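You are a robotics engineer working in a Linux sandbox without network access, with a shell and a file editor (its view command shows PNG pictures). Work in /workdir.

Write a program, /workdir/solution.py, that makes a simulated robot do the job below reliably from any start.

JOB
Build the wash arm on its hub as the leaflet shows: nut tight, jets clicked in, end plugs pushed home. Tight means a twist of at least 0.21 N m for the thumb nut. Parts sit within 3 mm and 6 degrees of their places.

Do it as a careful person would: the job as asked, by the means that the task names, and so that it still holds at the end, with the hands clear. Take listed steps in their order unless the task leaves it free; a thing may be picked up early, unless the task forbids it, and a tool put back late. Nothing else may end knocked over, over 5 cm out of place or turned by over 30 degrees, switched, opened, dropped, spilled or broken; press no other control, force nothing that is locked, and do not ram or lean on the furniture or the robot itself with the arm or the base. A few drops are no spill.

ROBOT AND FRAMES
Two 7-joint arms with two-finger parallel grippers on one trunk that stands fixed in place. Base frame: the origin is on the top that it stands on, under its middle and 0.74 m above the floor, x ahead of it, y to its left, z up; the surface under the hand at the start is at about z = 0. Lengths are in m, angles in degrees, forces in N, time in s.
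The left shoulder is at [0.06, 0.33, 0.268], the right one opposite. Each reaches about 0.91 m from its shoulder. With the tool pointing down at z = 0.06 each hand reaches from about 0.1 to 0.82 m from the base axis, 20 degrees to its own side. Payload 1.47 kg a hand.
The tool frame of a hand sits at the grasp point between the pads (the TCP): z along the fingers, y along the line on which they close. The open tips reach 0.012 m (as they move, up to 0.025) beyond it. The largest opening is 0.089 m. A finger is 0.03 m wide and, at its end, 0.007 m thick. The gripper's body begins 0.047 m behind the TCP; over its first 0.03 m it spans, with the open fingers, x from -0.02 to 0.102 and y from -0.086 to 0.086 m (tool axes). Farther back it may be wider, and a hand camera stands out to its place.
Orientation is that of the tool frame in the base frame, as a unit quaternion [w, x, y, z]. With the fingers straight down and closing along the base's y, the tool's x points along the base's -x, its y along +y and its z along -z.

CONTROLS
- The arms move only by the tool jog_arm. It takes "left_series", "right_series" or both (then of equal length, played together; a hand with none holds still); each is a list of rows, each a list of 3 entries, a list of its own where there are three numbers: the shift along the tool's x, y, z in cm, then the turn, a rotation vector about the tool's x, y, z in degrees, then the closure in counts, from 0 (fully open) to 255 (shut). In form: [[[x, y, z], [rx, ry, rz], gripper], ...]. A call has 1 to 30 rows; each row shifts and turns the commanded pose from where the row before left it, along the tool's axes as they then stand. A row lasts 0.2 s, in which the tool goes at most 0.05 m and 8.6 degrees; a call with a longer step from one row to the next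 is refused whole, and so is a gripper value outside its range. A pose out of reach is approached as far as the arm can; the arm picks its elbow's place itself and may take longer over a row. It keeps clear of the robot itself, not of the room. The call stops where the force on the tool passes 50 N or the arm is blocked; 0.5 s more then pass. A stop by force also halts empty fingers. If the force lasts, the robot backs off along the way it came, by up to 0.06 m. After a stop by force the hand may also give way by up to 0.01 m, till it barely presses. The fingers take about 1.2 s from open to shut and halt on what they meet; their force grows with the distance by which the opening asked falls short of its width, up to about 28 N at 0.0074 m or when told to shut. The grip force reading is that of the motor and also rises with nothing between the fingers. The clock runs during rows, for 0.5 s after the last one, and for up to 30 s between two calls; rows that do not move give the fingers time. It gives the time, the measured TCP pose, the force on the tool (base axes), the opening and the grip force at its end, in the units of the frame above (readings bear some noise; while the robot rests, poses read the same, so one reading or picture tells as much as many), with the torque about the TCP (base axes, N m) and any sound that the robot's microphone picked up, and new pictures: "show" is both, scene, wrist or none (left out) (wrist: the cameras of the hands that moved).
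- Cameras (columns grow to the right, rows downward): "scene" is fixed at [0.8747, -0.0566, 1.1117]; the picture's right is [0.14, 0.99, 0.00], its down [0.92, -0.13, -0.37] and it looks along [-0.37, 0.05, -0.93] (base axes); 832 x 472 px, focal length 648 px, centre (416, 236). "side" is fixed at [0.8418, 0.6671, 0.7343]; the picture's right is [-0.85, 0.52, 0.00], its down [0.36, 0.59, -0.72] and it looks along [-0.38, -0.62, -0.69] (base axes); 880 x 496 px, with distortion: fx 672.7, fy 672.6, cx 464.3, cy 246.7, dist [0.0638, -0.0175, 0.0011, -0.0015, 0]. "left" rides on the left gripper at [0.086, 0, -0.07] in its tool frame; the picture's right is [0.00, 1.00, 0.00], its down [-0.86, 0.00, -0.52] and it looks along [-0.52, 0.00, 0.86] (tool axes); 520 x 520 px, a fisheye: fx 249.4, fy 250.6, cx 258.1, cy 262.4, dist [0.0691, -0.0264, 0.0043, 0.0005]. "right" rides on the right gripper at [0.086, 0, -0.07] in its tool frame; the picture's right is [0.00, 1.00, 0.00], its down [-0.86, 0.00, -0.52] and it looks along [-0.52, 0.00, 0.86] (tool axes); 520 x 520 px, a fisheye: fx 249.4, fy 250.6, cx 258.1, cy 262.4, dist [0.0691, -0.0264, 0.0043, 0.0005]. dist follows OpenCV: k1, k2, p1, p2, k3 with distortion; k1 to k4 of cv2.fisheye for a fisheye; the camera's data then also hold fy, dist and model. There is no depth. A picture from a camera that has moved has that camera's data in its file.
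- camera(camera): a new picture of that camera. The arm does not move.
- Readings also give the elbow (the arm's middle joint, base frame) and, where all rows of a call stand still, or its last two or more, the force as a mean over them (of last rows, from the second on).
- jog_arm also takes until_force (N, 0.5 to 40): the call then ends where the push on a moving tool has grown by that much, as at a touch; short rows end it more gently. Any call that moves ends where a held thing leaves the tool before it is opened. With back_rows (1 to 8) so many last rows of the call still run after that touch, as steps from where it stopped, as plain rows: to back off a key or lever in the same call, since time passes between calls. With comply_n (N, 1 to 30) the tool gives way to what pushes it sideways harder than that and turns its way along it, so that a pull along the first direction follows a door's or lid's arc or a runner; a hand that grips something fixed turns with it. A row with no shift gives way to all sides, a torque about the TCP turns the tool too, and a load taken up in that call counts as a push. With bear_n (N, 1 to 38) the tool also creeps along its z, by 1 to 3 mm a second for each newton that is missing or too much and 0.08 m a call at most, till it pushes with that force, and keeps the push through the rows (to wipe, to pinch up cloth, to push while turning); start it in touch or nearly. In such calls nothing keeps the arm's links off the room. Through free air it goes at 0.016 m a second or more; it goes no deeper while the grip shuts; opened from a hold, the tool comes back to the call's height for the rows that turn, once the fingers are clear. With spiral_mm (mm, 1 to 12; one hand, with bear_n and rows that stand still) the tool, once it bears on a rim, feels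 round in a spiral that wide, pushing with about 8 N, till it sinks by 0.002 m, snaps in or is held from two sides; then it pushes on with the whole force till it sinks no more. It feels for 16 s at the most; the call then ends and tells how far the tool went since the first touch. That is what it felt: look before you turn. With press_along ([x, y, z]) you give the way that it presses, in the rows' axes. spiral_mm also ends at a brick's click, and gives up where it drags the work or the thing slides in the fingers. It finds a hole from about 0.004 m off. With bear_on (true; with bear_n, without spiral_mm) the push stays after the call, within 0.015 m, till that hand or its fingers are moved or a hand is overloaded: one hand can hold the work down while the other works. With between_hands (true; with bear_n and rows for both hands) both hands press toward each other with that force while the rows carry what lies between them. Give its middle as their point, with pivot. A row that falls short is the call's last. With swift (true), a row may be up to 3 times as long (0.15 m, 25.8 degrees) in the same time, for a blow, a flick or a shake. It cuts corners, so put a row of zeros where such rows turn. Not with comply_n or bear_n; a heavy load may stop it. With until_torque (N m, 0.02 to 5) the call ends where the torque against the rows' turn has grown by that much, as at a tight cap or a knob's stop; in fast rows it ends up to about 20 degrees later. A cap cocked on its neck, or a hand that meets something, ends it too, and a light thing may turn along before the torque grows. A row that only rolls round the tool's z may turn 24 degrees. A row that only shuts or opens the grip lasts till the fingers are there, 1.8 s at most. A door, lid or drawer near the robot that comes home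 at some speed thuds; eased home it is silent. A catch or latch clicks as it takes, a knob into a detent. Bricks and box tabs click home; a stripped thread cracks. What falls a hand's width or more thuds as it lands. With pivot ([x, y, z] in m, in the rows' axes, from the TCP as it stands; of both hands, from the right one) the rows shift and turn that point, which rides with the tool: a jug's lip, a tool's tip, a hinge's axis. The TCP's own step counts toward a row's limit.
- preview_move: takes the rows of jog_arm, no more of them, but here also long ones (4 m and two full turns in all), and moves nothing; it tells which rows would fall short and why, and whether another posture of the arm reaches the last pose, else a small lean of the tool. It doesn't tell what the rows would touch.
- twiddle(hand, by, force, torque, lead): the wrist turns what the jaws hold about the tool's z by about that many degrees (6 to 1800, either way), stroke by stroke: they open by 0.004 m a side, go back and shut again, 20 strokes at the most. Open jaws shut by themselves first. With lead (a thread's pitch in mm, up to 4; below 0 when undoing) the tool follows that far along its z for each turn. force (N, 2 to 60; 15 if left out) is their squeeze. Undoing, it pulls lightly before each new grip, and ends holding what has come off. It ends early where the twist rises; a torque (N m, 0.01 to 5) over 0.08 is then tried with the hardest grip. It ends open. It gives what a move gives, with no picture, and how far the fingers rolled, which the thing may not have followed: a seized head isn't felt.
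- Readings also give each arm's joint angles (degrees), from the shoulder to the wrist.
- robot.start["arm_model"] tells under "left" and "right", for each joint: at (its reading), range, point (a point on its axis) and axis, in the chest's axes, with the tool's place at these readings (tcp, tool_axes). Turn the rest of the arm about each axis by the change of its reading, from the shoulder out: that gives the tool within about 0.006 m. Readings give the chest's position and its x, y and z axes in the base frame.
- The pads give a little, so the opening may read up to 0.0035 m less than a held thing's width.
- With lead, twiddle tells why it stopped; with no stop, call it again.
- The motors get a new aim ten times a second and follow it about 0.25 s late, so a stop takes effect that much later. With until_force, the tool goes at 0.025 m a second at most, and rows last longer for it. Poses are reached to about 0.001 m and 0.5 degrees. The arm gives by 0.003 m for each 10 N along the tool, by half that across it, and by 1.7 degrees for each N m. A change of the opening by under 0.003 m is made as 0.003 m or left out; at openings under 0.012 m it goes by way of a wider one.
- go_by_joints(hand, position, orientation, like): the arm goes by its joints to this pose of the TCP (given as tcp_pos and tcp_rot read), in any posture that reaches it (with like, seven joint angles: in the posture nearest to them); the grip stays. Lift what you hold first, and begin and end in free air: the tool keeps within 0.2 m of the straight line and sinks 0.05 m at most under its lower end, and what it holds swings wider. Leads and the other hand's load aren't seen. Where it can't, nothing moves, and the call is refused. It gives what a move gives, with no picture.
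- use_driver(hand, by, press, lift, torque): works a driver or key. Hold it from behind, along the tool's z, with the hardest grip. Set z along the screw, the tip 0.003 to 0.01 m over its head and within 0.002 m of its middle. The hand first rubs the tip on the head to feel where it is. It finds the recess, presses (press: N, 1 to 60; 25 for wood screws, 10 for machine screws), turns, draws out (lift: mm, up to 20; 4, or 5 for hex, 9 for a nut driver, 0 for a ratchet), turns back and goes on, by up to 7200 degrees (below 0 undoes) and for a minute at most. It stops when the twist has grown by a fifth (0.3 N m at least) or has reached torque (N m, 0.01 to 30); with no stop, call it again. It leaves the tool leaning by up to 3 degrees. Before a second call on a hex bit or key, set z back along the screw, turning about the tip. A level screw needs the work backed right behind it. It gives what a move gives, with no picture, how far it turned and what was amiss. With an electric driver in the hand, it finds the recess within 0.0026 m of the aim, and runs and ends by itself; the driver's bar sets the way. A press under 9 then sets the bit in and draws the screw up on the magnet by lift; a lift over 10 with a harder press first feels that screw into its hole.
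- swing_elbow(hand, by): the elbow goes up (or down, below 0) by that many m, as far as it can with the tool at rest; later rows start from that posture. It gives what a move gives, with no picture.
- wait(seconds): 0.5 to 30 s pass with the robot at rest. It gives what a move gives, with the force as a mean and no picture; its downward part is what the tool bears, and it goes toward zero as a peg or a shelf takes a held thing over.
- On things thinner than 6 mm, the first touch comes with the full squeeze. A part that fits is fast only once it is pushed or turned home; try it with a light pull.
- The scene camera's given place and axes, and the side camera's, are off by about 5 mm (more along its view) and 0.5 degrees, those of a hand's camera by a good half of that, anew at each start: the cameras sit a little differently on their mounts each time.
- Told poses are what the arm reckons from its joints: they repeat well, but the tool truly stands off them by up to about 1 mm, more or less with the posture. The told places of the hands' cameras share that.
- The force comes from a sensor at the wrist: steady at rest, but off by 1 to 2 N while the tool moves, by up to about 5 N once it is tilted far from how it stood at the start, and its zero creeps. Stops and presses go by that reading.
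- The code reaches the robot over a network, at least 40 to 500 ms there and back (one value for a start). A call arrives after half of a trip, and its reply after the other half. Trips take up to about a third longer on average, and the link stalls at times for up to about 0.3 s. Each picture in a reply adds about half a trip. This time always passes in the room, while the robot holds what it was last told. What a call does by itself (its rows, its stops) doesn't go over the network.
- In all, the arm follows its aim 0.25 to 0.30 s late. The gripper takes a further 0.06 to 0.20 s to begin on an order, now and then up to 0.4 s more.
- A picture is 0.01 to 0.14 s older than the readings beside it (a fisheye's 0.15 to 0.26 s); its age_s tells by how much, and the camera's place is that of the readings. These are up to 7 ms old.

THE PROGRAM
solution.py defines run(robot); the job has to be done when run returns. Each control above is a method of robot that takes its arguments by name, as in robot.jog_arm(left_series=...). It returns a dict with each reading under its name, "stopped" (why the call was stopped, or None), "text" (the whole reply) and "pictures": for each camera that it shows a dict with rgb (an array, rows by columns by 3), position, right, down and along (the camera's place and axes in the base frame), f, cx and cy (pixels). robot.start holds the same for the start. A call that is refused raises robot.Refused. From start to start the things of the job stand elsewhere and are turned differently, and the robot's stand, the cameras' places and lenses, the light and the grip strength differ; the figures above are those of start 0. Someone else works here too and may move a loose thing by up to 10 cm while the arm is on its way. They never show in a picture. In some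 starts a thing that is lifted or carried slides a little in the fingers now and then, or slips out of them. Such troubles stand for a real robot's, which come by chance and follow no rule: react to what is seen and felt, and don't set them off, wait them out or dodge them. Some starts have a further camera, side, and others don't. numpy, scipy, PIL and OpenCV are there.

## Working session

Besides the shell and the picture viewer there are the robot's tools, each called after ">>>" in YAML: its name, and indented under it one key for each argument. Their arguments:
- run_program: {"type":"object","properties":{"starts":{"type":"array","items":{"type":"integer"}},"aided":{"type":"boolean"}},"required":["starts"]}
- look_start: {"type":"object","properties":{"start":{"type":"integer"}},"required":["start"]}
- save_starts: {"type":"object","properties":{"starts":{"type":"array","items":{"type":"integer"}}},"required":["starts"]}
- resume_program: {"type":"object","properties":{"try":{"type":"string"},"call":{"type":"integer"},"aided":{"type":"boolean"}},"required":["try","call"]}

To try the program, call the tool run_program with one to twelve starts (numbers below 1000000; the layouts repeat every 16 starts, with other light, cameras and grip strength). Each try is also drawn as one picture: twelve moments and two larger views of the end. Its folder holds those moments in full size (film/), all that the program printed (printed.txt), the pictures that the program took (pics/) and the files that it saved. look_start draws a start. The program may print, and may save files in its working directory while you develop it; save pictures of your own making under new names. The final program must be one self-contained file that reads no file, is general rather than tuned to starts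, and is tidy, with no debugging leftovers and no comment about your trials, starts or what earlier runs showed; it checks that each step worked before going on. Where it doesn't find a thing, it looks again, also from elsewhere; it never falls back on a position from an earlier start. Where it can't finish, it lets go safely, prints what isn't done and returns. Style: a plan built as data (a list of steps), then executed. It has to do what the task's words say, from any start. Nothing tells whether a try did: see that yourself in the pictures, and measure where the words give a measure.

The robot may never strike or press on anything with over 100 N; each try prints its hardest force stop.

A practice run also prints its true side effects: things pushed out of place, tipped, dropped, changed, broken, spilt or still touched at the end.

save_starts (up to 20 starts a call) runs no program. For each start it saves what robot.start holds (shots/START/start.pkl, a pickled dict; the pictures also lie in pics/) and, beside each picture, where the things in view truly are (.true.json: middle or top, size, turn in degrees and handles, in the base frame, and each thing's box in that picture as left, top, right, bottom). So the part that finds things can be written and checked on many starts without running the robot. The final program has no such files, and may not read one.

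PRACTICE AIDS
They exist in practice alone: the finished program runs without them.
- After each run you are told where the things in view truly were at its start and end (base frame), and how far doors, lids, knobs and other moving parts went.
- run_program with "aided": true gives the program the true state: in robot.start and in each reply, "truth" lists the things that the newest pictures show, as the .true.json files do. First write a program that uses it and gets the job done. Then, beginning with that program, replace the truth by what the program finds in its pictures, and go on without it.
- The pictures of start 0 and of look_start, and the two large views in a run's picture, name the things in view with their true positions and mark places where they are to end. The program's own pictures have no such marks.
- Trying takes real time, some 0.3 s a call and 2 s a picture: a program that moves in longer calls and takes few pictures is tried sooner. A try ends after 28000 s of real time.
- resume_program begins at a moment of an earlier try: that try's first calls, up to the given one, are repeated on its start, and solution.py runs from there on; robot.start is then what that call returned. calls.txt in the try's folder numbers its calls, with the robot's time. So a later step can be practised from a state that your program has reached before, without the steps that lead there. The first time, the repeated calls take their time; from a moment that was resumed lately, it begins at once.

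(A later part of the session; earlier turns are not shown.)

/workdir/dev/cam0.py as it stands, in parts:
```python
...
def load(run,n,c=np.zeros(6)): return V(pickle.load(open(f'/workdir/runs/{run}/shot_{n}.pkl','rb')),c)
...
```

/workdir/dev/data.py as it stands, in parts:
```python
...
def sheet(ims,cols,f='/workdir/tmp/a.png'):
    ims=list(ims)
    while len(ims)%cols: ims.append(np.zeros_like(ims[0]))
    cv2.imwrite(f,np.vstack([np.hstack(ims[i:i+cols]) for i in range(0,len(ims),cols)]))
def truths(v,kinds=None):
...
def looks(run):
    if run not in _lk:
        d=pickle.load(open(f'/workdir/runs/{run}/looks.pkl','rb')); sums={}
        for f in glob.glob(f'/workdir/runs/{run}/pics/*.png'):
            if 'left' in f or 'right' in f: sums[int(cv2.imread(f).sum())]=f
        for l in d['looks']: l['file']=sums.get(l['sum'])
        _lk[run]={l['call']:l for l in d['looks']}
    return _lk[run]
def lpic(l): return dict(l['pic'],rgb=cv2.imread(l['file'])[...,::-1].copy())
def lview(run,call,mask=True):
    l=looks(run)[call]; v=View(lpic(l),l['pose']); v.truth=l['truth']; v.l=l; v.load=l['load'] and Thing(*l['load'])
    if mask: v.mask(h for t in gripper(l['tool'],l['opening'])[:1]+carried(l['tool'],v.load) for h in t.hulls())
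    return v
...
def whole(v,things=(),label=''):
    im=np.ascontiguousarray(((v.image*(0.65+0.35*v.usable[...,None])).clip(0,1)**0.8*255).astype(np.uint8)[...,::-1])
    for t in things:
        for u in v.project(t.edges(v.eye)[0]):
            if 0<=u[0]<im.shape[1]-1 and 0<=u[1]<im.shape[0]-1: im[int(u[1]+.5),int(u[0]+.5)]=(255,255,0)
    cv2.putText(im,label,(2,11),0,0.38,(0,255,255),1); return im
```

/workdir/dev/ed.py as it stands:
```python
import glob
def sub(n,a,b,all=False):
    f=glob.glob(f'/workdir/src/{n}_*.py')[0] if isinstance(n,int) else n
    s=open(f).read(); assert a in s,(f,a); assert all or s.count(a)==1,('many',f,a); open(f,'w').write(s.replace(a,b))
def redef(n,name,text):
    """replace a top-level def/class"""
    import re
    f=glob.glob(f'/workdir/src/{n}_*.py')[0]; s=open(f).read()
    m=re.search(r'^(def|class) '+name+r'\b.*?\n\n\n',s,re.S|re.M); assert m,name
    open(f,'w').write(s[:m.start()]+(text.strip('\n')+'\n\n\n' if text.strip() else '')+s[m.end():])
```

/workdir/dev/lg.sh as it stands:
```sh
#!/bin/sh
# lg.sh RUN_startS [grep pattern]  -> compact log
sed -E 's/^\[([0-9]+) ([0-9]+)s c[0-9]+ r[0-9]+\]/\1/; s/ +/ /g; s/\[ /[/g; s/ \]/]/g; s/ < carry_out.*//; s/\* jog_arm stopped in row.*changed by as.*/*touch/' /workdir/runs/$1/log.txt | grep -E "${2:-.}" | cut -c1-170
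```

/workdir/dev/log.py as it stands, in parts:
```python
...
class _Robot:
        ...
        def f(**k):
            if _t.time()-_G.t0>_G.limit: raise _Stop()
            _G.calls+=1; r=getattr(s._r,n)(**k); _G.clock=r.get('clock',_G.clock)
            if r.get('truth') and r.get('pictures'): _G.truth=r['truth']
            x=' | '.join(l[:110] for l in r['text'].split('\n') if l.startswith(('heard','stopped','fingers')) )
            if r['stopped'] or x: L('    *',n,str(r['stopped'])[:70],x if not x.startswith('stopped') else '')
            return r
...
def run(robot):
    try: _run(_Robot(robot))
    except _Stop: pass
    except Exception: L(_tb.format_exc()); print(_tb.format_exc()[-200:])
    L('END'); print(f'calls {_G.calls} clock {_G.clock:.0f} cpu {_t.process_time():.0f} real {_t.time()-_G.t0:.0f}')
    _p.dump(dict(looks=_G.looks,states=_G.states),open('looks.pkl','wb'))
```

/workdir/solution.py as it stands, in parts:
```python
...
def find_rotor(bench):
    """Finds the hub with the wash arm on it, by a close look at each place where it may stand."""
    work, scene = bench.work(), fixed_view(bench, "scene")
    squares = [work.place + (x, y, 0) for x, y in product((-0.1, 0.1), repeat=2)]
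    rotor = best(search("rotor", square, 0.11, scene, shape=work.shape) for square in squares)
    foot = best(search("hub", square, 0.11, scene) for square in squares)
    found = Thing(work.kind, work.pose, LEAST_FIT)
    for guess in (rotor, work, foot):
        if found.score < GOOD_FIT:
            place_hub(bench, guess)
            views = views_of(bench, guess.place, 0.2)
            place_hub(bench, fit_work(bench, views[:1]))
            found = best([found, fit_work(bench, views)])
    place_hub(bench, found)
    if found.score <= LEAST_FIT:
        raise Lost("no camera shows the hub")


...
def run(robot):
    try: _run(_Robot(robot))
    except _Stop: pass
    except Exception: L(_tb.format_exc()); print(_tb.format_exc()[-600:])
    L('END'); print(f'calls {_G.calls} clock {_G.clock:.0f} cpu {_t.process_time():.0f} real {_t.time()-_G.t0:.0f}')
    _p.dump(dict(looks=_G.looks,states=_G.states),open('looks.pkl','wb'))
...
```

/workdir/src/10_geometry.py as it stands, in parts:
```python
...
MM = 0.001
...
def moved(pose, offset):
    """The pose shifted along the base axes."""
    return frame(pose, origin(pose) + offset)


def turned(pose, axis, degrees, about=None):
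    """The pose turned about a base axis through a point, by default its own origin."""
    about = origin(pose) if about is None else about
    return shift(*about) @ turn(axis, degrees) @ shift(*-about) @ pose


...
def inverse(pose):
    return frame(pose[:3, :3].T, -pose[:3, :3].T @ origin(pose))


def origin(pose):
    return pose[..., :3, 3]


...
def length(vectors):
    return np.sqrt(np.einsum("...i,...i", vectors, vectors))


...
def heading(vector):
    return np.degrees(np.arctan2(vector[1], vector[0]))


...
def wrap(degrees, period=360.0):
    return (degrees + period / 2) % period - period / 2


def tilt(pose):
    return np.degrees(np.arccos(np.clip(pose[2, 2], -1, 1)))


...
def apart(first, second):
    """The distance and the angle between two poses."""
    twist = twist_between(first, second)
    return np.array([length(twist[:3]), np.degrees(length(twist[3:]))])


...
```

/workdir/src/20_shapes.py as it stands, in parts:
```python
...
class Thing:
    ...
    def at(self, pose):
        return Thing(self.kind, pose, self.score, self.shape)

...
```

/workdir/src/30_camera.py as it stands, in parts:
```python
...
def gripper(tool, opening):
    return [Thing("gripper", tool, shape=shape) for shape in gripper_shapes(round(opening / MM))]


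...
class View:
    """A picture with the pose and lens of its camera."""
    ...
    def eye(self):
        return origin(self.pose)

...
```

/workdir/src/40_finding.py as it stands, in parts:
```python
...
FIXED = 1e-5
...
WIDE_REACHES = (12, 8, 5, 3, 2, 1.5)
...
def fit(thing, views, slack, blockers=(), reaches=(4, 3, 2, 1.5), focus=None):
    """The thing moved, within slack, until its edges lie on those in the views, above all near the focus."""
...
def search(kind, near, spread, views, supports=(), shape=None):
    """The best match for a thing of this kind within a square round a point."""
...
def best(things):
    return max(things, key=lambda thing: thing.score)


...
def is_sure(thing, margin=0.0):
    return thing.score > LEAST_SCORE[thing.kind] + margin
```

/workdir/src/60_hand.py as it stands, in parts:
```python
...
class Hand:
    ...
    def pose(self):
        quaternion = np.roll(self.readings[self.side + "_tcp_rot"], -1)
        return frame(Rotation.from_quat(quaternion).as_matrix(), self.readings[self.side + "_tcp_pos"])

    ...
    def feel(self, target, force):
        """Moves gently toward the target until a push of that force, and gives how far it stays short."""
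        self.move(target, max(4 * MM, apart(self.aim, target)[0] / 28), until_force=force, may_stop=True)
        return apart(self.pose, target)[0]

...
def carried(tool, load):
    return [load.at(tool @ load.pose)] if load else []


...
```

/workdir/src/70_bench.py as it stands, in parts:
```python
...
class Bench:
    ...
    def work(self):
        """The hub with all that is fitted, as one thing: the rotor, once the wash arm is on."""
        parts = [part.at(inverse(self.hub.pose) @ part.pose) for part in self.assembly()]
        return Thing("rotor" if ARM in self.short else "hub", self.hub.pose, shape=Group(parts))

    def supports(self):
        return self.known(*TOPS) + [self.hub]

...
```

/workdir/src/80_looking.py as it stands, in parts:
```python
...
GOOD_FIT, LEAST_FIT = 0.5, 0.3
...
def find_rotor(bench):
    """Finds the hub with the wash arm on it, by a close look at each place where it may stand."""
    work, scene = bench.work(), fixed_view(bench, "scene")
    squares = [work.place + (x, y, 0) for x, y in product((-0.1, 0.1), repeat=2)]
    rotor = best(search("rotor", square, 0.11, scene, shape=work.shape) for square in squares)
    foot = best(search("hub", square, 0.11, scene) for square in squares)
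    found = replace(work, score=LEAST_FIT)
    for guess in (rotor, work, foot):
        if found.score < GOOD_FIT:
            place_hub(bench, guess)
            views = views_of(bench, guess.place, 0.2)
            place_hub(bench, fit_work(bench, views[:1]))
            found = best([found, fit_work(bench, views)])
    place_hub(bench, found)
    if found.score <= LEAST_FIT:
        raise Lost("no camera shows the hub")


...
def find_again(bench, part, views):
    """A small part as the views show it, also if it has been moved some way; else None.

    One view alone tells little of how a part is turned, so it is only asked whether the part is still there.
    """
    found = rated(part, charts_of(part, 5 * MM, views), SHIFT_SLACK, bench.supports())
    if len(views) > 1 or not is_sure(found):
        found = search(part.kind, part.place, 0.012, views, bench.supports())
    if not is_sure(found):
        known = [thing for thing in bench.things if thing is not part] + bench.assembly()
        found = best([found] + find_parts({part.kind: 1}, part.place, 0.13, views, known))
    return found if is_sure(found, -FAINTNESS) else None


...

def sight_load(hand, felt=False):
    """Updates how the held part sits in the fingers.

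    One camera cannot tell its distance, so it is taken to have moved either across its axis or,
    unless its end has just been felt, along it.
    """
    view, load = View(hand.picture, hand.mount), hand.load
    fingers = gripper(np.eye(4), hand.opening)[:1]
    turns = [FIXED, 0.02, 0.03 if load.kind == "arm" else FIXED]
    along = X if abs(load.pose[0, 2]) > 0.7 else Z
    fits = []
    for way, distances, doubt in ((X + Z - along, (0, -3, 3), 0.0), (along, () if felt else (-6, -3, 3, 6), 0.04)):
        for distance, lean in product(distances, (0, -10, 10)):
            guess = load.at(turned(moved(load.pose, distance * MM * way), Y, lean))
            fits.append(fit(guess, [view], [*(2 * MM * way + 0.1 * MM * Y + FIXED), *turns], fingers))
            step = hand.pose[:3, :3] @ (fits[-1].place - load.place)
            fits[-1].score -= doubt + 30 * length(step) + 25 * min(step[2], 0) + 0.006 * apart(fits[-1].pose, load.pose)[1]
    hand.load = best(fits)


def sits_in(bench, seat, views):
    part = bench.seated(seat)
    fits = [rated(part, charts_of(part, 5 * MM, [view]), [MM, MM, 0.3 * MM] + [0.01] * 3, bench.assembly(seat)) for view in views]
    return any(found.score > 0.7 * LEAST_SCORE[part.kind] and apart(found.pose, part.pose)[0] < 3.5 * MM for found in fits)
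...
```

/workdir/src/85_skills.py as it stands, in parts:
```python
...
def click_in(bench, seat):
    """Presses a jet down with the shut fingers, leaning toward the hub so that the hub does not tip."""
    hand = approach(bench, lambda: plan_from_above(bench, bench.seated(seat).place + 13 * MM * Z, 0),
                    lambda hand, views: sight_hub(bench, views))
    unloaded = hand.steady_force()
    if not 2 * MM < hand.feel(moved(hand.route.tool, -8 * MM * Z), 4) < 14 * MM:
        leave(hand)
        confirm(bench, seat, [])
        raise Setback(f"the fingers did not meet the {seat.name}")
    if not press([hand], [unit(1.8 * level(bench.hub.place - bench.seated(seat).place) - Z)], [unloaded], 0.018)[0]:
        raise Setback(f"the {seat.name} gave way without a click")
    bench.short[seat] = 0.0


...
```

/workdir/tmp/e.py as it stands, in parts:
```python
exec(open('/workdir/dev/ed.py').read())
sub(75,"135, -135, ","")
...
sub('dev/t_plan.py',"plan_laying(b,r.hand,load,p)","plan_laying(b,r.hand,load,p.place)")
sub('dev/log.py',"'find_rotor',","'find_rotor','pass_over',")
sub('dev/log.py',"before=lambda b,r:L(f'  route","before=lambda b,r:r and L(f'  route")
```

```bash
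cd /workdir && python3 - <<'EOF'
exec(open('/workdir/dev/ed.py').read())
sub(80,"found = Thing(work.kind, work.pose, LEAST_FIT)","found = replace(work, score=LEAST_FIT)")
sub('dev/log.py',"print(_tb.format_exc()[-600:])","print(_tb.format_exc()[-200:])")
EOF
dev/lg.sh 022_start48 | awk '/STEP fit the wash arm/{f=1} f' | head -60
```

```text
47 STEP fit the wash arm
47 route right [524. -381. 42.4] z[-0. 0. -1.] cam52 w42 o56 cost0.9 q[-9 -6 0 140 0 46 -61]
54 part arm [532.5 -388.4 24.5] t15 h51.6 s0.58 ERR[3.5 -3.4 -0.5] (t7 y52.0)
55 part arm [528.9 -385.8 24.5] t6 h51.7 s0.72 ERR[-0.1 -0.8 -0.5] (t7 y52.0)
56 route right [529.1 -387.6 41.8] z[-0. 0.1 -1.] cam52 w42 o56 cost0.9 q[24 -4 -37 136 4 50 -68]
58 part arm [531. -386.9 23.4] t8 h51.7 s0.73 ERR[2. -1.9 -1.6] (t7 y52.0)
59 part arm [530.8 -387. 23.9] t9 h51.8 s0.63 ERR[1.8 -2. -1.1] (t7 y52.0)
61 feel 4 short 0.5 F[0.1 -0.1 0.1]
63 took w42.1 (plan 41.7) load [-1. 0. 19.6] ax[0.2 -0.9 -100.]
63 route right [425.8 -94. 76.6] z[0. 0. -1.] cam40 w42 o56 cost0.2 q[27 -12 -2 136 0 56 -15]
65 hub hub [424.6 -96.1 -0.] t0 h-0.0 s0.53 ERR[-0.4 -2.1] (t0 y121.0)
65 hub hub [424.7 -95.8 -0.] t0 h-0.0 s0.53 ERR[-0.3 -1.8] (t0 y121.0)
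65 load [-0.5 0. 19.6] ax[0.3 0. -100.] arm [419.8 -164.8 171.] t0 h39.8 s0.15 ERR[-0.2 -0.8 -4.] (t4 y37.0)
66 hub hub [424.3 -95.6 -0.] t0 h-0.0 s0.45 ERR[-0.7 -1.6] (t0 y121.0)
66 hub hub [423.3 -95.3 0.] t0 h0.0 s0.43 ERR[-1.7 -1.3] (t0 y121.0)
66 load [-0.5 0. 19.6] ax[0.4 0. -100.] arm [425. -96.3 120.8] t0 h39.6 s0.17 ERR[-0. -1.3 -4.2] (t4 y37.0)
68 try 0 [-0.4 0.4 0.]
70 feel 8 short 1.2 F[-0.6 -0.7 0.9]
71 *touch
71 feel 10 short 35.2 F[-0.3 -0.5 -1.9]
72 hub hub [423. -95.2 -0.] t0 h-0.0 s0.49 ERR[-2. -1.2] (t0 y121.0)
72 load [0.2 0. 16.3] ax[-16.6 0.2 -98.6] arm [423.7 -94.3 95.8] t10 h40.7 s0.18 ERR[-0.3 -0.3 -1.2] (t4 y37.0)
72 try 0 [-0.4 0. 0.]
74 *touch
74 feel 8 short 6.0 F[0.5 0. -2.7]
75 hub hub [423.1 -95.1 0.] t0 h0.0 s0.49 ERR[-0.9 -1.1] (t0 y121.0)
75 load [0.8 0. 17.8] ax[-15.9 0.1 -98.7] arm [423.6 -94.4 93.2] t0 h39.6 s0.22 ERR[0.6 -0.4 -2.8] (t12 y36.0)
75 try 1 [0.5 -0.2 0.]
77 *touch
77 feel 8 short 4.2 F[0.5 0. -2.2]
78 hub hub [422.8 -95.2 0.] t0 h0.0 s0.46 ERR[-1.2 -1.2] (t0 y121.0)
78 load [1.5 0.1 17.8] ax[-16. -0.1 -98.7] arm [423.9 -94.9 92.2] t0 h39.3 s0.21 ERR[0.9 0.1 -2.8] (t11 y36.0)
78 try 2 [0.1 1.4 0.]
80 *touch
80 feel 8 short 3.8 F[1. 0.1 -2.2]
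81 hub hub [422.9 -95.2 0.] t0 h0.0 s0.51 ERR[-1.1 -1.2] (t0 y121.0)
81 load [1.7 0.2 17.8] ax[-16.6 -0.1 -98.6] arm [423.9 -94.2 92.1] t0 h40.3 s0.22 ERR[0.9 0.8 -2.9] (t11 y37.0)
81 try 3 [-0.1 -1.1 0.]
83 feel 8 short 3.3 F[0.7 0.7 2.2]
84 hub hub [422.8 -95.5 0.] t0 h0.0 s0.48 ERR[-1.2 -1.5] (t0 y121.0)
84 load [0.9 0.1 16.5] ax[-16.6 -0.3 -98.6] arm [422.8 -96.1 93.8] t0 h39.5 s0.19 ERR[0.8 -0.1 -1.2] (t6 y37.0)
84 try 4 [-1.2 -0.8 0.]
86 feel 8 short 3.3 F[1.6 -0.7 4.2]
87 hub hub [422.7 -95.5 0.] t0 h0.0 s0.48 ERR[-1.3 -0.5] (t0 y121.0)
87 load [0.3 0.1 15.3] ax[-31.7 -0.1 -94.8] arm [421.1 -97.1 93.4] t9 h40.3 s0.18 ERR[1.1 -0.1 -0.6] (t0 y37.0)
87 try 0 [-0.3 -0.1 0.]
89 *touch
89 feel 8 short 5.8 F[3.8 0.6 -2.6]
90 hub hub [422.2 -95.6 0.] t0 h0.0 s0.41 ERR[-1.8 -0.6] (t0 y121.0)
90 load [0.5 0.1 16.5] ax[-31.7 -0.3 -94.9] arm [422.6 -95.9 92.] t0 h39.2 s0.21 ERR[0.6 0.1 -2.] (t8 y36.0)
90 try 1 [0.4 0.7 0.]
92 *touch
92 feel 8 short 4.5 F[2.1 0.7 -2.5]
93 hub hub [422.2 -95.6 0.] t0 h0.0 s0.41 ERR[-1.8 -0.6] (t0 y121.0)
93 load [0.5 0.2 16.5] ax[-31.7 -0.4 -94.9] arm [422.1 -95.2 92.7] t0 h40.2 s0.23 ERR[1.1 -0.2 -1.3] (t8 y37.0)
93 try 2 [0.9 -0.6 0.]
95 *touch
95 feel 8 short 4.5 F[1.4 0.7 -2.5]
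96 hub hub [422.3 -95.6 0.] t0 h0.0 s0.44 ERR[-1.7 -0.6] (t0 y121.0)
96 load [0.3 0.3 16.5] ax[-31.7 -0.3 -94.8] arm [422.3 -96.2 92.7] t0 h39.7 s0.25 ERR[1.3 -0.2 -2.3] (t8 y37.0)
```

```bash
cd /workdir && export OMP_NUM_THREADS=1 OPENBLAS_NUM_THREADS=1 && cat > tmp/t.py <<'EOF'
exec(open('/workdir/dev/data.py').read())
run='022_start48'; ims=[]
for c in (59,65,75):
    v=lview(run,c,False); l=v.l
    ims.append(whole(v,carried(l['tool'],v.load),str(c)))
sheet(ims,3)
EOF
python3 tmp/t.py; dev/lg.sh 022_start48 | awk '/STEP fit the brass/{f=1} f' | head -50
```

```text
235 STEP fit the brass spacer
235 route right [586.4 118.5 26.6] z[0. 0.9 -0.5] cam90 w29 o43 cost1.6 q[16 37 -3 94 74 62 -123]
238 part spacer [586.5 134.8 15.1] t59 h-90.1 s1.92 ERR[0.5 -3.2 1.1] (t61 y-51.0)
239 part spacer [586.2 136.5 14.8] t68 h-90.6 s1.99 ERR[0.2 -1.5 0.8] (t61 y-51.0)
240 SETBACK the arm fell short of its pose < approach < take < fetch < fit_part
240 > let_go
241 STEP fit the brass spacer
241 route right [586. 119. 31.4] z[0. 0.9 -0.4] cam89 w29 o43 cost2.3 q[14 40 -3 95 84 68 -131]
243 part spacer [586.2 135.8 14.8] t68 h-90.6 s2.05 ERR[0.2 -2.2 0.8] (t61 y-51.0)
244 part spacer [586.1 136.1 14.9] t66 h-78.3 s2.04 ERR[0.1 -1.9 0.9] (t61 y-51.0)
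246 feel 4 short 2.5 F[0.7 0.1 -0.1]
246 SETBACK the fingers met something on their way to the spacer < take < fetch < fit_part
246 > let_go
247 STEP fit the brass spacer
247 route left [556.1 136.1 70.] z[0. -0. -1.] cam0 w75 o89 cost0.4 q[27 12 1 115 0 53 29]
256 part spacer [586.1 137.9 14.9] t61 h-93.7 s1.87 ERR[0.1 -0.1 0.9] (t61 y-51.0)
256 > regrip
256 route left [591. 129.9 36.3] z[-0.1 0.5 -0.8] cam-113 w29 o43 cost2.1 q[32 42 0 71 -22 92 -72]
260 part spacer [586.5 137.6 14.9] t61 h-93.7 s2.24 ERR[0.5 -0.4 0.9] (t61 y-51.0)
261 part spacer [586.7 137.7 14.8] t59 h-100.4 s2.08 ERR[0.7 -0.3 0.8] (t61 y-51.0)
262 route left [581. 127.1 33.5] z[0.3 -0. -1.] cam-91 w29 o43 cost2.5 q[12 12 4 122 -7 29 -69]
264 part spacer [587.1 138.1 14.8] t59 h-100.4 s1.99 ERR[1.1 0.1 0.8] (t61 y-51.0)
265 part spacer [586.2 138.1 14.8] t60 h-91.7 s2.08 ERR[0.2 0.1 0.8] (t61 y-51.0)
266 route left [591.3 130.4 36.2] z[-0.2 0.5 -0.8] cam-111 w29 o43 cost2.1 q[31 43 0 69 -21 93 -71]
268 part spacer [586.4 137.4 14.8] t60 h-91.7 s2.32 ERR[0.4 -0.6 0.8] (t61 y-51.0)
269 part spacer [586.4 137.3 15.1] t59 h-94.0 s2.12 ERR[0.4 -0.7 1.1] (t61 y-51.0)
270 route left [585.4 122.9 34.3] z[0.1 0.9 -0.5] cam86 w29 o43 cost5.7 q[55 69 -28 41 -22 108 122]
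273 part spacer [586.7 136.7 15.1] t59 h-94.0 s2.04 ERR[0.7 -1.3 1.1] (t61 y-51.0)
274 part spacer [585.9 138.1 15.] t69 h-91.5 s1.96 ERR[-0.1 0.1 1.] (t61 y-51.0)
275 SETBACK things do not stay where they were seen < approach < take < regrip < fetch < fit_part
275 > let_go
275 STEP fit the brass spacer
279 > find_rotor
280 Traceback (most recent call last):
 File "solution.py", line 2206, in run
 try: _run(_Robot(robot))
 ~~~~^^^^^^^^^^^^^^^
 File "solution.py", line 2131, in run
 setback = attempt(step.name, carry_out, bench, step, lost)
 File "solution.py", line 2107, in attempt
 action(*arguments)
 ~~~~~~^^^^^^^^^^^^
 File "solution.py", line 2161, in g
 r=f(*a,**k)
 File "solution.py", line 2116, in carry_out
 survey(bench)
 ~~~~~~^^^^^^^
 File "solution.py", line 2161, in g
 r=f(*a,**k)
 File "solution.py", line 1662, in survey
```

View /workdir/tmp/a.png

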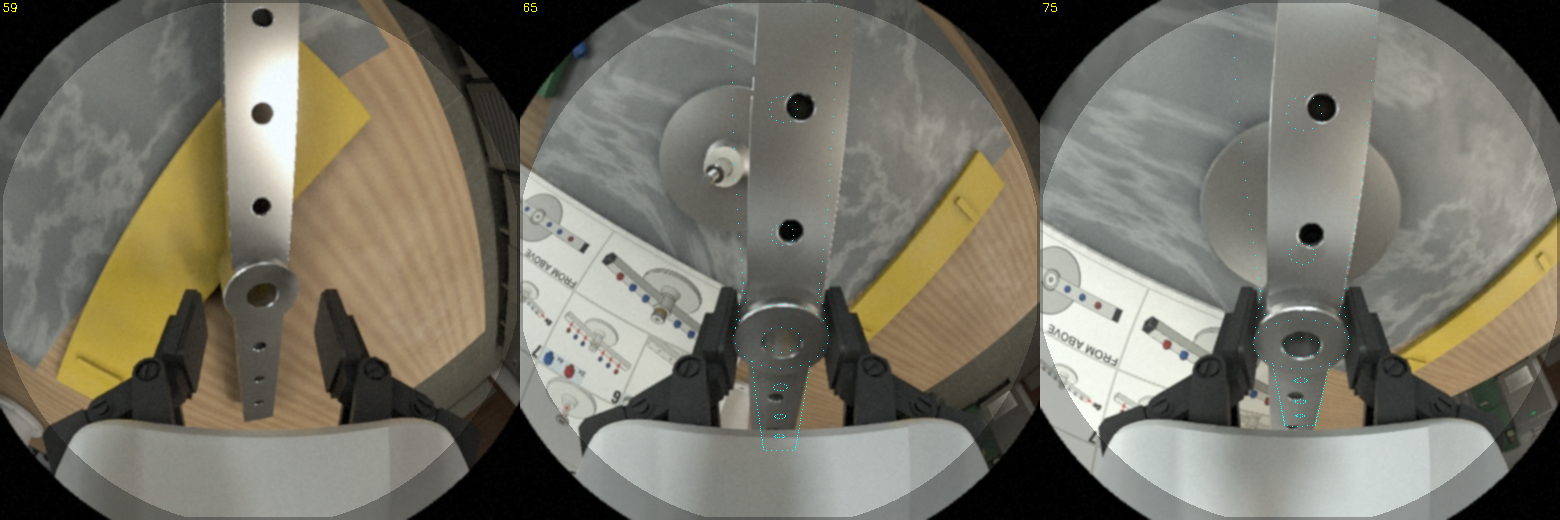

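```bash
cd /workdir && export OMP_NUM_THREADS=1 OPENBLAS_NUM_THREADS=1 && cat > tmp/t.py <<'EOF'
exec(open('/workdir/dev/data.py').read())
def armfit(l,load):
    view=View(lpic(l),inverse(l['tool'])@l['pose']); fingers=gripper(np.eye(4),l['opening'])[:1]
    guesses=[load.at(turned(turned(load.pose,Y,lean),Z,yaw)) for lean,yaw in product((0,-6,6),(0,-4,4))]
    return best(fit(g,[view],[3*MM,0.3*MM,3*MM,FIXED,0.1,0.1],fingers,WIDE_REACHES) for g in guesses)
for run in ['022_start48','022_start49','022_start51','022_start52','022_start55','022_start57','022_start60','022_start61']:
    L=[l for l in looks(run).values() if l['load'] and l['load'][0]=='arm']
    first=Thing(*L[0]['load'])
    for l in (L[:8]+L[20:23]+L[-2:] if len(L)>20 else L[1:2]):
        t0=time.time(); f=armfit(l,first); w=carried(l['tool'],f)[0]; t=truths(l['truth'],['arm'])[0]
        print(run[-2:],len(L),l['call'],f's{f.score:.2f} t{tilt(w.pose):.1f}/{t.tilt} h{wrap(heading(w.pose[:3,0])-t.yaw,180):.1f}',np.round((w.place-t.place)/MM,1),np.round(f.place/MM,1),f'{time.time()-t0:.1f}s')
EOF
python3 tmp/t.py
```

```text
48 42 65 s0.56 t4.3/4 h-0.3 [-0.  -0.7 -0.4] [-0.2  0.  16. ] 0.2s
48 42 66 s0.55 t4.3/4 h-0.3 [ 0.4 -1.1 -0.4] [-0.   0.1 15.8] 0.1s
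48 42 72 s0.56 t3.8/4 h0.2 [-0.5 -0.5 -0.7] [-0.1  0.  15.8] 0.1s
48 42 75 s0.60 t12.1/12 h0.1 [-0.2 -1.  -0.4] [-0.5  0.  15.6] 0.1s
48 42 78 s0.59 t11.2/11 h0.4 [-0.4 -0.8 -0.2] [-0.5 -0.1 15.4] 0.1s
48 42 81 s0.56 t10.8/11 h0.4 [-0.5 -0.3 -0.2] [-0.4 -0.  15.4] 0.1s
48 42 84 s0.54 t6.7/6 h-0.1 [-0.7 -1.2 -0.1] [-1.  -0.1 15.7] 0.1s
48 42 87 s0.60 t0.0/0 h-0.1 [ 0.  -0.8 -0.1] [-1.  -0.2 15. ] 0.1s
48 42 140 s0.58 t4.2/4 h0.3 [ 0.2 -1.4 -0.6] [-0.2  0.1 15.3] 0.1s
48 42 141 s0.62 t4.2/4 h0.3 [ 0.8 -1.5 -0.5] [-0.3  0.  15.4] 0.1s
48 42 147 s0.64 t9.1/9 h-0.4 [ 0.4 -1.  -0.6] [ 0.2  0.  15.4] 0.1s
48 42 226 s0.56 t0.0/0 h-0.2 [-0.3 -0.8 -0.7] [ 0.3  0.1 17.9] 0.1s
48 42 227 s0.57 t0.0/0 h-0.1 [-0.1 -0.7 -0.3] [ 0.2  0.1 17.9] 0.1s
49 2 63 s0.57 t0.0/0 h-0.2 [-1.1  0.3 -1. ] [-0.1  0.  18.4] 0.2s
51 8 67 s0.59 t0.3/2 h-0.1 [-0.5  0.6 -0.2] [-0.7  0.  19.9] 0.1s
52 4 65 s0.51 t0.0/1 h-0.0 [-0.2 -0.5 -1. ] [-0.3  0.2 16.6] 0.1s
55 2 56 s0.59 t0.0/1 h-0.1 [-0.4  0.7 -0.4] [-0.3  0.1 17.3] 0.1s
57 2 63 s0.53 t0.0/0 h0.0 [-1.2  0.4 -0.6] [ 0.6  0.1 17.5] 0.2s
60 2 70 s0.57 t0.0/1 h-0.0 [-0.4  0.5 -0.9] [-0.5  0.1 19.4] 0.1s
61 2 69 s0.58 t0.0/1 h-0.3 [-0.7  0.  -0.5] [-0.3  0.2 17.5] 0.1s
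```

```bash
cd /workdir && cat > tmp/e.py <<'EOF'
exec(open('/workdir/dev/ed.py').read())
redef(80,'sight_load','''
def sight_load(hand, felt=False):
    """Updates how the held part sits in the fingers.

    One camera cannot tell the distance of a small part, so that is taken to have moved either
    across its axis or, unless its end has just been felt, along it.
    """
    view, load = View(hand.picture, hand.mount), hand.load
    fingers = gripper(np.eye(4), hand.opening)[:1]
    if load.kind == "arm":
        guesses = [load.at(turned(turned(load.pose, Y, lean), Z, yaw)) for lean, yaw in product((0, -6, 6), (0, -4, 4))]
        hand.load = best(fit(guess, [view], [3 * MM, 0.3 * MM, 3 * MM, FIXED, 0.1, 0.1], fingers, WIDE_REACHES) for guess in guesses)
        return
    along = X if abs(load.pose[0, 2]) > 0.7 else Z
    fits = []
    for way, distances, doubt in ((X + Z - along, (0, -3, 3), 0.0), (along, () if felt else (-6, -3, 3, 6), 0.04)):
        for distance, lean in product(distances, (0, -10, 10)):
            guess = load.at(turned(moved(load.pose, distance * MM * way), Y, lean))
            fits.append(fit(guess, [view], [*(2 * MM * way + 0.1 * MM * Y + FIXED), FIXED, 0.02, FIXED], fingers))
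            step = hand.pose[:3, :3] @ (fits[-1].place - load.place)
            fits[-1].score -= doubt + 30 * length(step) + 25 * min(step[2], 0) + 0.006 * apart(fits[-1].pose, load.pose)[1]
    hand.load = best(fits)
''')
sub(80,'''        found = search(part.kind, part.place, 0.012, views, bench.supports())
''','''        found = best([replace(found, score=found.score + 0.05 * is_sure(found)), search(part.kind, part.place, 0.012, views, bench.supports())])
''')
EOF
python3 tmp/e.py; dev/lg.sh 022_start48 | grep -B8 -m1 "STEP fit the brass"; sed -n 238,247p runs/022_start48/calls.txt | cut -c1-250; ls runs/022_start48
```

```text
229 try 0 [-0.2 0.4 0.]
231 feel 8 short 1.2 F[2. -0.5 -1.1]
232 *touch
232 feel 10 short 5.0 F[2.5 -0.3 -2.5]
232 inserted short 0.0
232 hub arm [417.2 -100.1 53.9] t0 h59.9 s0.55 ERR[-0.8 -0.1 -68.1] (t0 y60.0)
235 hub rotor [417.3 -100.2 -0.] t0 h59.7 s0.57
235 sits wash arm True arm [417.4 -99.9 54.9] t0 h59.6 s0.76 ERR[0.4 -0.9 -0.1] (t0 y60.0)
235 STEP fit the brass spacer
238 439.3 s jog_arm
239 442.7 s jog_arm
240 446.1 s jog_arm
241 447.5 s jog_arm
242 452.2 s go_by_joints
243 453.4 s jog_arm
244 457.0 s jog_arm
245 460.3 s jog_arm
246 462.7 s jog_arm
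247 464.7 s jog_arm
calls.txt
film
film.png
log.txt
looks.pkl
pics
printed.txt
solution.py
```

```bash
cd /workdir && export OMP_NUM_THREADS=1 OPENBLAS_NUM_THREADS=1 && cat > tmp/t.py <<'EOF'
exec(open('/workdir/dev/data.py').read())
run='022_start48'; ims=[]
for c in (238,239,243,244):
    l=looks(run)[c]; print(c,origin(l['tool'])/MM,l['tool'][:3,2],[ (t['yaw'],t['centre']) for t in l['truth'] if t['name']=='wash arm'])
EOF
python3 tmp/t.py; grep -h -B6 "fell short" runs/022_start51/log.txt | cut -c1-200; grep -h "feel 4 short" runs/022_*/log.txt | awk '{print $8}' | sort -n | uniq -c | awk '{printf "%s:%s ",$2,$1}'
```

```text
238 [635.7  -18.8  140.19] [ 0.    0.85 -0.52] [(60.0, [0.417, -0.099, 0.055])]
239 [586.8   86.4   44.99] [ 0.    0.85 -0.52] [(60.0, [0.417, -0.099, 0.055])]
243 [634.7  -19.8  137.79] [ 0.01  0.93 -0.37] [(60.0, [0.417, -0.1, 0.055])]
244 [585.5   85.3   44.49] [ 0.01  0.93 -0.37] [(61.0, [0.418, -0.1, 0.055])]
[598 1338s c260 r1918]    try 5 [-0.7 -0.7  1. ]
[600 1341s c260 r1921]    feel 6 short 2.5 F[ 2.9 -2.9 -1.6]
[600 1341s c260 r1921]    inserted short 23.7
[600 1341s c260 r1921]   route left [ 301.7 -365.7   72.8] z[ 0.2 -0.2 -0.9] cam-43 w0 o0 cost1.0 q[ 78  25  -6 105 -13  34  40]
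[605 1352s c261 r1946]    hub rotor [ 441.3 -500.9   -0. ] t0 h-42.7 s0.55
[606 1354s c261 r1951]    hub rotor [ 441.  -500.6   -0. ] t0 h-42.8 s0.54
[607 1355s c261 r1954] SETBACK the arm fell short of its pose < approach < touch_end < seat_part < fit_part < carry_out < attempt < run < run < <module>
0.0:1 0.1:2 0.2:7 0.3:27 0.4:19 0.5:19 0.6:19 0.7:24 0.8:9 0.9:3 1.0:1 1.2:1 1.8:2 1.9:1 2.4:1 2.5:2 2.8:2 2.9:1 3.0:1 3.2:1 3.3:1 3.4:2 3.5:1 3.6:1 3.8:2 4.1:1 4.3:2 4.5:3 4.7:2 5.2:1 5.5:1 5.6:1 5.8:1 6.0:1 6.1:1 6.2:4 6.3:2 6.4:1 
```

```bash
cd /workdir && dev/lg.sh 022_start49 | awk '/STEP fit the brass/{f=1} /STEP fit the thumb/{f=0} f' | grep -v " hub " | head -32; echo ----; dev/lg.sh 022_start52 | awk '/STEP click in the outer jet on the first/{f=1} f' | head -34
```

```text
71 STEP fit the brass spacer
71 route left [488. 225.9 44.3] z[0. -0. -1.] cam20 w29 o43 cost0.8 q[19 0 3 133 0 47 43]
77 part spacer [487.7 224.8 22.] t0 h162.0 s2.38 ERR[-0.3 -0.2 -0.] (t0 y6.0)
78 part spacer [487.6 224.6 22.] t0 h22.3 s2.26 ERR[-0.4 -0.4 0.] (t0 y6.0)
80 feel 4 short 0.4 F[-0.6 0. 0.4]
82 * jog_arm stopped in row 5 (left hand): the held thing left the tool; the comman 
82 SETBACK the spacer slipped out of the fingers < call < jog < leave < take < fetch < fit_part
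82 > let_go
83 STEP fit the brass spacer
83 > seek
83 route left [457.7 224.8 130.] z[0. -0. -1.] cam0 w75 o89 cost0.1 q[19 -16 5 136 2 59 23]
87 route left [485.1 220.5 44.3] z[-0. -0. -1.] cam-40 w29 o43 cost0.4 q[9 -2 -4 135 0 47 -35]
90 part spacer [485. 221.1 22.] t0 h33.3 s2.41 ERR[-0. 0.1 0.] (t0 y2.0)
91 part spacer [484.9 221. 22.] t0 h-39.5 s2.36 ERR[-0.1 0. -0.] (t0 y2.0)
93 feel 4 short 0.5 F[-0.6 -0.1 0.1]
95 took w30.0 (plan 29.4) load [-0.2 0. 22.1] ax[0.1 0.2 -100.]
95 route left [515.4 -66.3 100.1] z[0. -0. -1.] cam-40 w29 o43 cost0.1 q[38 18 -2 101 1 60 -4]
97 load [0.4 0. 22.1] ax[1.5 -0. -100.] spacer [509.6 4. 158.9] t1 h-32.2 s0.63 ERR[-0.4 0. -0.1] (t0 y2.0)
98 * jog_arm stopped in row 4 (left hand): the held thing left the tool; the comman heard: thud | stopped in row 4 (left hand): the held thing left the tool; the commande
98 SETBACK the spacer slipped out of the fingers < call < jog < look < approach < seat_part < fit_part
98 > let_go
100 STEP fit the brass spacer
100 > seek
100 route left [479.3 4.3 130.] z[0. -0. -1.] cam0 w75 o89 cost0.2 q[38 -1 -1 121 0 60 37]
104 route right [513. -23.5 38.3] z[0. -0. -1.] cam80 w29 o43 cost1.2 q[33 8 0 123 0 49 -46]
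112 part spacer [513.2 -28.1 16.] t0 h155.5 s2.19 ERR[0.2 -0.1 -1.] (t0 y-28.0)
113 part spacer [513.2 -28.7 16.] t0 h134.5 s2.05 ERR[0.2 -0.7 -1.] (t0 y-28.0)
115 feel 4 short 0.5 F[-0.1 0.3 -0.1]
117 took w27.6 (plan 29.4) load [-5.1 0. 22.6] ax[-0.4 0.2 -100.]
117 route right [515.6 -61.3 100.6] z[-0. -0. -1.] cam80 w29 o43 cost0.1 q[25 16 -2 105 0 59 -57]
119 load [-5.7 -0. 22.6] ax[0.4 -0. -100.] spacer [554.8 -125.1 159.4] t1 h75.5 s0.71 ERR[-0.2 -1.1 -0.6] (t0 y-33.0)
120 load [-5.8 -0. 22.6] ax[1.2 -0. -100.] spacer [514.6 -67. 108.7] t1 h101.8 s0.73 ERR[-0.4 -1. -1.3] (t0 y-32.0)
----
387 STEP click in the outer jet on the first side
387 route left [662.7 38.9 107.4] z[0. -0. -1.] cam8 w0 o0 cost0.3 q[26 27 -2 88 1 65 32]
389 hub rotor [534.4 21.2 0.] t0 h10.3 s0.51
390 hub rotor [534. 21. 0.] t0 h10.5 s0.50
393 *touch
393 feel 4 short 2.8 F[0.6 0. 1.3]
394 push [662.1 44.6 101.9] F[0.3 0.1 3.6]
395 push [662. 44.4 101.6] F[0.7 0. 5.6]
396 push [661.8 43.9 101.3] F[1.7 0.1 7.5]
397 push [661.7 43.4 101.] F[1. 0.6 10.8]
398 push [661.4 43.4 100.8] F[1.9 0.5 12.8]
399 push [661.4 43.1 100.5] F[1.2 0.7 15.]
400 * jog_arm None heard: snap
400 push [661.4 43.9 99.8] F[4.6 0.5 16.2]
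401 push [661.7 44.1 100.9] F[1.5 0.5 2.7]
401 pressed (True, np.float64(0.002549332048614124))
402 STEP click in the outer jet on the second side
402 route left [406.2 -2.7 107.4] z[0. -0. -1.] cam11 w0 o0 cost0.2 q[49 8 3 115 0 57 63]
404 hub rotor [534. 20.7 -0.] t0 h10.4 s0.53
405 hub rotor [533.7 20.7 0.] t0 h10.5 s0.54
408 feel 4 short 1.9 F[-0.5 0. 3.7]
409 sits outer jet on the second side False arm [439.9 -0.1 55.] t0 h-75.1 s0.17 ERR[-94.1 -21.1 -0.] (t0 y-169.0)
409 route left [375.8 -2.9 130.] z[0. -0. -1.] cam0 w75 o89 cost0.1 q[51 0 4 120 0 60 55]
413 hub rotor [534.4 20.6 -0.] t0 h10.2 s0.55
413 sits outer jet on the second side True red jet [406.7 -2.3 70.1] t0 h178.9 s1.87 ERR[-0.3 -0.3 1.1] (t0 y-173.0)
413 SETBACK the fingers did not meet the outer jet on the second side < click_in
413 > let_go
413 STEP click in the outer jet on the second side
413 route left [406.5 -2.5 107.4] z[0. -0. -1.] cam10 w0 o0 cost0.1 q[45 -8 0 134 0 54 56]
416 hub rotor [534.6 20.9 0.] t0 h10.5 s0.58
417 hub rotor [534.4 20.8 0.] t0 h10.4 s0.56
420 feel 4 short 1.8 F[-0.5 -0.2 3.3]
421 sits outer jet on the second side False arm [501.1 -13.2 55.] t0 h-86.9 s0.20 ERR[-33.9 -34.2 -0.] (t0 y-170.0)
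421 route left [376.5 -2.6 130.] z[0. -0. -1.] cam0 w75 o89 cost0.1 q[51 0 4 120 0 60 55]
```

```bash
cd /workdir && python3 - <<'EOF'
exec(open('/workdir/dev/ed.py').read())
sub(85,"hand.feel(moved(hand.route.tool, -8 * MM * Z), 4) < 14 * MM","hand.feel(moved(hand.route.tool, -12 * MM * Z), 4) < 18 * MM")
EOF
dev/lg.sh 022_start55 | awk '/STEP fit the thumb/{f=1} /STEP tighten/{f=0} f' | grep -v " hub " | head -24; echo ----; dev/lg.sh 022_start55 | awk '/STEP fit the middle jet on the second/{f=1} /Traceback/{f=0} f' | head -34
```

```text
115 STEP fit the thumb nut
115 route left [460.2 437.2 70.] z[0. -0. -1.] cam45 w75 o89 cost0.5 q[21 -8 -26 138 -4 49 43]
120 part nut [481.6 458.2 8.7] t180 h-151.3 s1.38 ERR[0.6 0.2 -0.3] (t180 y-131.0)
120 > regrip
120 route left [481.6 458.2 37.7] z[0. 0. -1.] cam40 w32 o27 cost2.0 q[25 -3 -32 135 -2 47 34]
124 part nut [481.4 458.6 8.7] t180 h-160.9 s1.19 ERR[0.4 0.6 -0.3] (t180 y-131.0)
125 part nut [481.4 458.5 9.] t178 h-140.9 s1.42 ERR[0.4 0.5 0.] (t180 y-131.0)
127 feel 4 short 0.7 F[-0.3 0. 0.1]
129 took w17.6 (plan 31.8) load [0.3 0. 28.8] ax[0.1 0.3 100.]
129 > pass_over
129 route left [450. 45. 250.] z[0. -1. -0.] cam-61 w32 o46 cost1.6 q[28 11 -36 127 89 100 -137]
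134 route right [450. -45. 250.] z[0. 1. -0.] cam119 w32 o46 cost1.5 q[2 9 -8 127 86 95 -137]
140 feel 4 short 0.6 F[-0.4 0.3 -0.3]
144 > lay_down
144 route right [449.3 -74.3 33.] z[0. -0. -1.] cam90 w32 o46 cost0.4 q[27 8 -2 122 0 50 -65]
151 *touch
151 feel 3 short 2.0 F[-0.2 0. 0.2]
155 part nut [450.2 -75.1 8.6] t0 h90.2 s0.86 ERR[0.2 -0.1 -0.4] (t0 y-100.0)
155 route left [450.2 -75.1 32.3] z[-0. -0. -1.] cam-60 w32 o46 cost0.8 q[50 12 1 117 0 51 -10]
161 part nut [450.7 -73.5 10.8] t17 h-111.2 s0.69 ERR[0.7 1.5 1.8] (t0 y-100.0)
161 route left [448.2 -80.1 33.5] z[0.1 0.3 -1.] cam-111 w32 o46 cost0.4 q[53 20 1 105 -16 65 -50]
163 SETBACK the nut is not where it was < sight_part < <lambda> < approach < take < fetch < fit_part
163 > let_go
163 STEP fit the thumb nut
----
313 STEP fit the middle jet on the second side
313 route left [367.9 456.9 70.] z[-0. 0. -1.] cam-90 w75 o89 cost1.3 q[32 -13 -57 138 -15 50 -105]
318 part blue jet [367.8 427.4 8.] t90 h164.2 s1.82 ERR[-0.2 0.4 0.] (t90 y73.0)
318 > regrip
318 route left [364.2 432.2 27.1] z[-0. -0. -1.] cam-60 w22 o36 cost4.6 q[12 -16 -40 146 -14 48 -77]
322 part blue jet [367.8 427.3 8.] t90 h164.2 s1.84 ERR[-0.2 0.3 0.] (t90 y73.0)
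323 part blue jet [367.8 427.4 8.] t90 h163.6 s1.74 ERR[-0.2 0.4 0.] (t90 y73.0)
324 route left [367.5 433.4 27.1] z[0. -0. -1.] cam90 w24 o38 cost5.6 q[34 -18 -42 146 -16 48 94]
327 part blue jet [367.9 427.3 8.] t90 h163.6 s1.90 ERR[-0.1 0.3 0.] (t90 y73.0)
328 part blue jet [367.5 427. 8.] t90 h164.4 s1.87 ERR[-0.5 0. 0.] (t90 y73.0)
330 feel 4 short 0.5 F[0.4 -0.2 -0.1]
332 took w22.9 (plan 23.7) load [-5.9 0. 18.8] ax[26.9 -96.3 0.3]
332 > lay_down
332 route left [287.5 427. 27.8] z[0. -0. -1.] cam30 w24 o38 cost1.6 q[29 -63 -38 170 -35 72 52]
335 *touch
335 feel 3 short 2.0 F[0.6 -0.1 0.3]
339 part blue jet [282.7 423.7 8.] t90 h103.8 s1.85 ERR[-0.3 -0.3 -0.] (t90 y13.0)
339 route left [304. 402.5 70.] z[0. 0. -1.] cam135 w75 o89 cost1.9 q[27 -29 -39 152 -23 53 140]
344 part blue jet [283.2 423.7 8.] t90 h103.3 s1.84 ERR[0.2 -0.3 0.] (t90 y13.0)
344 > regrip
344 route left [282.8 425.2 26.6] z[0. 0. -1.] cam-77 w16 o30 cost4.9 q[12 -76 -50 168 -48 84 -74]
346 SETBACK the left hand has no free way < plan_joint_path < go < start_on < approach < take < regrip < fetch
346 > let_go
346 STEP fit the middle jet on the second side
346 route left [304.4 402.5 70.] z[0. 0. -1.] cam135 w75 o89 cost1.6 q[25 -47 -26 165 -21 60 152]
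351 part blue jet [283.1 423.4 7.9] t90 h103.0 s1.78 ERR[0.1 -0.6 -0.1] (t90 y13.0)
351 > regrip
351 route left [282.8 424.9 26.5] z[0. -0. -1.] cam-77 w16 o30 cost5.0 q[27 -94 -56 166 -58 102 -62]
353 SETBACK the left hand has no free way < plan_joint_path < go < start_on < approach < take < regrip < fetch
353 > let_go
353 STEP fit the middle jet on the second side
353 route left [304.3 402.2 70.] z[0. 0. -1.] cam135 w75 o89 cost1.6 q[25 -47 -26 165 -21 60 152]
358 part blue jet [283.1 423.4 7.9] t90 h103.1 s1.80 ERR[0.1 -0.6 -0.1] (t90 y13.0)
358 > regrip
```

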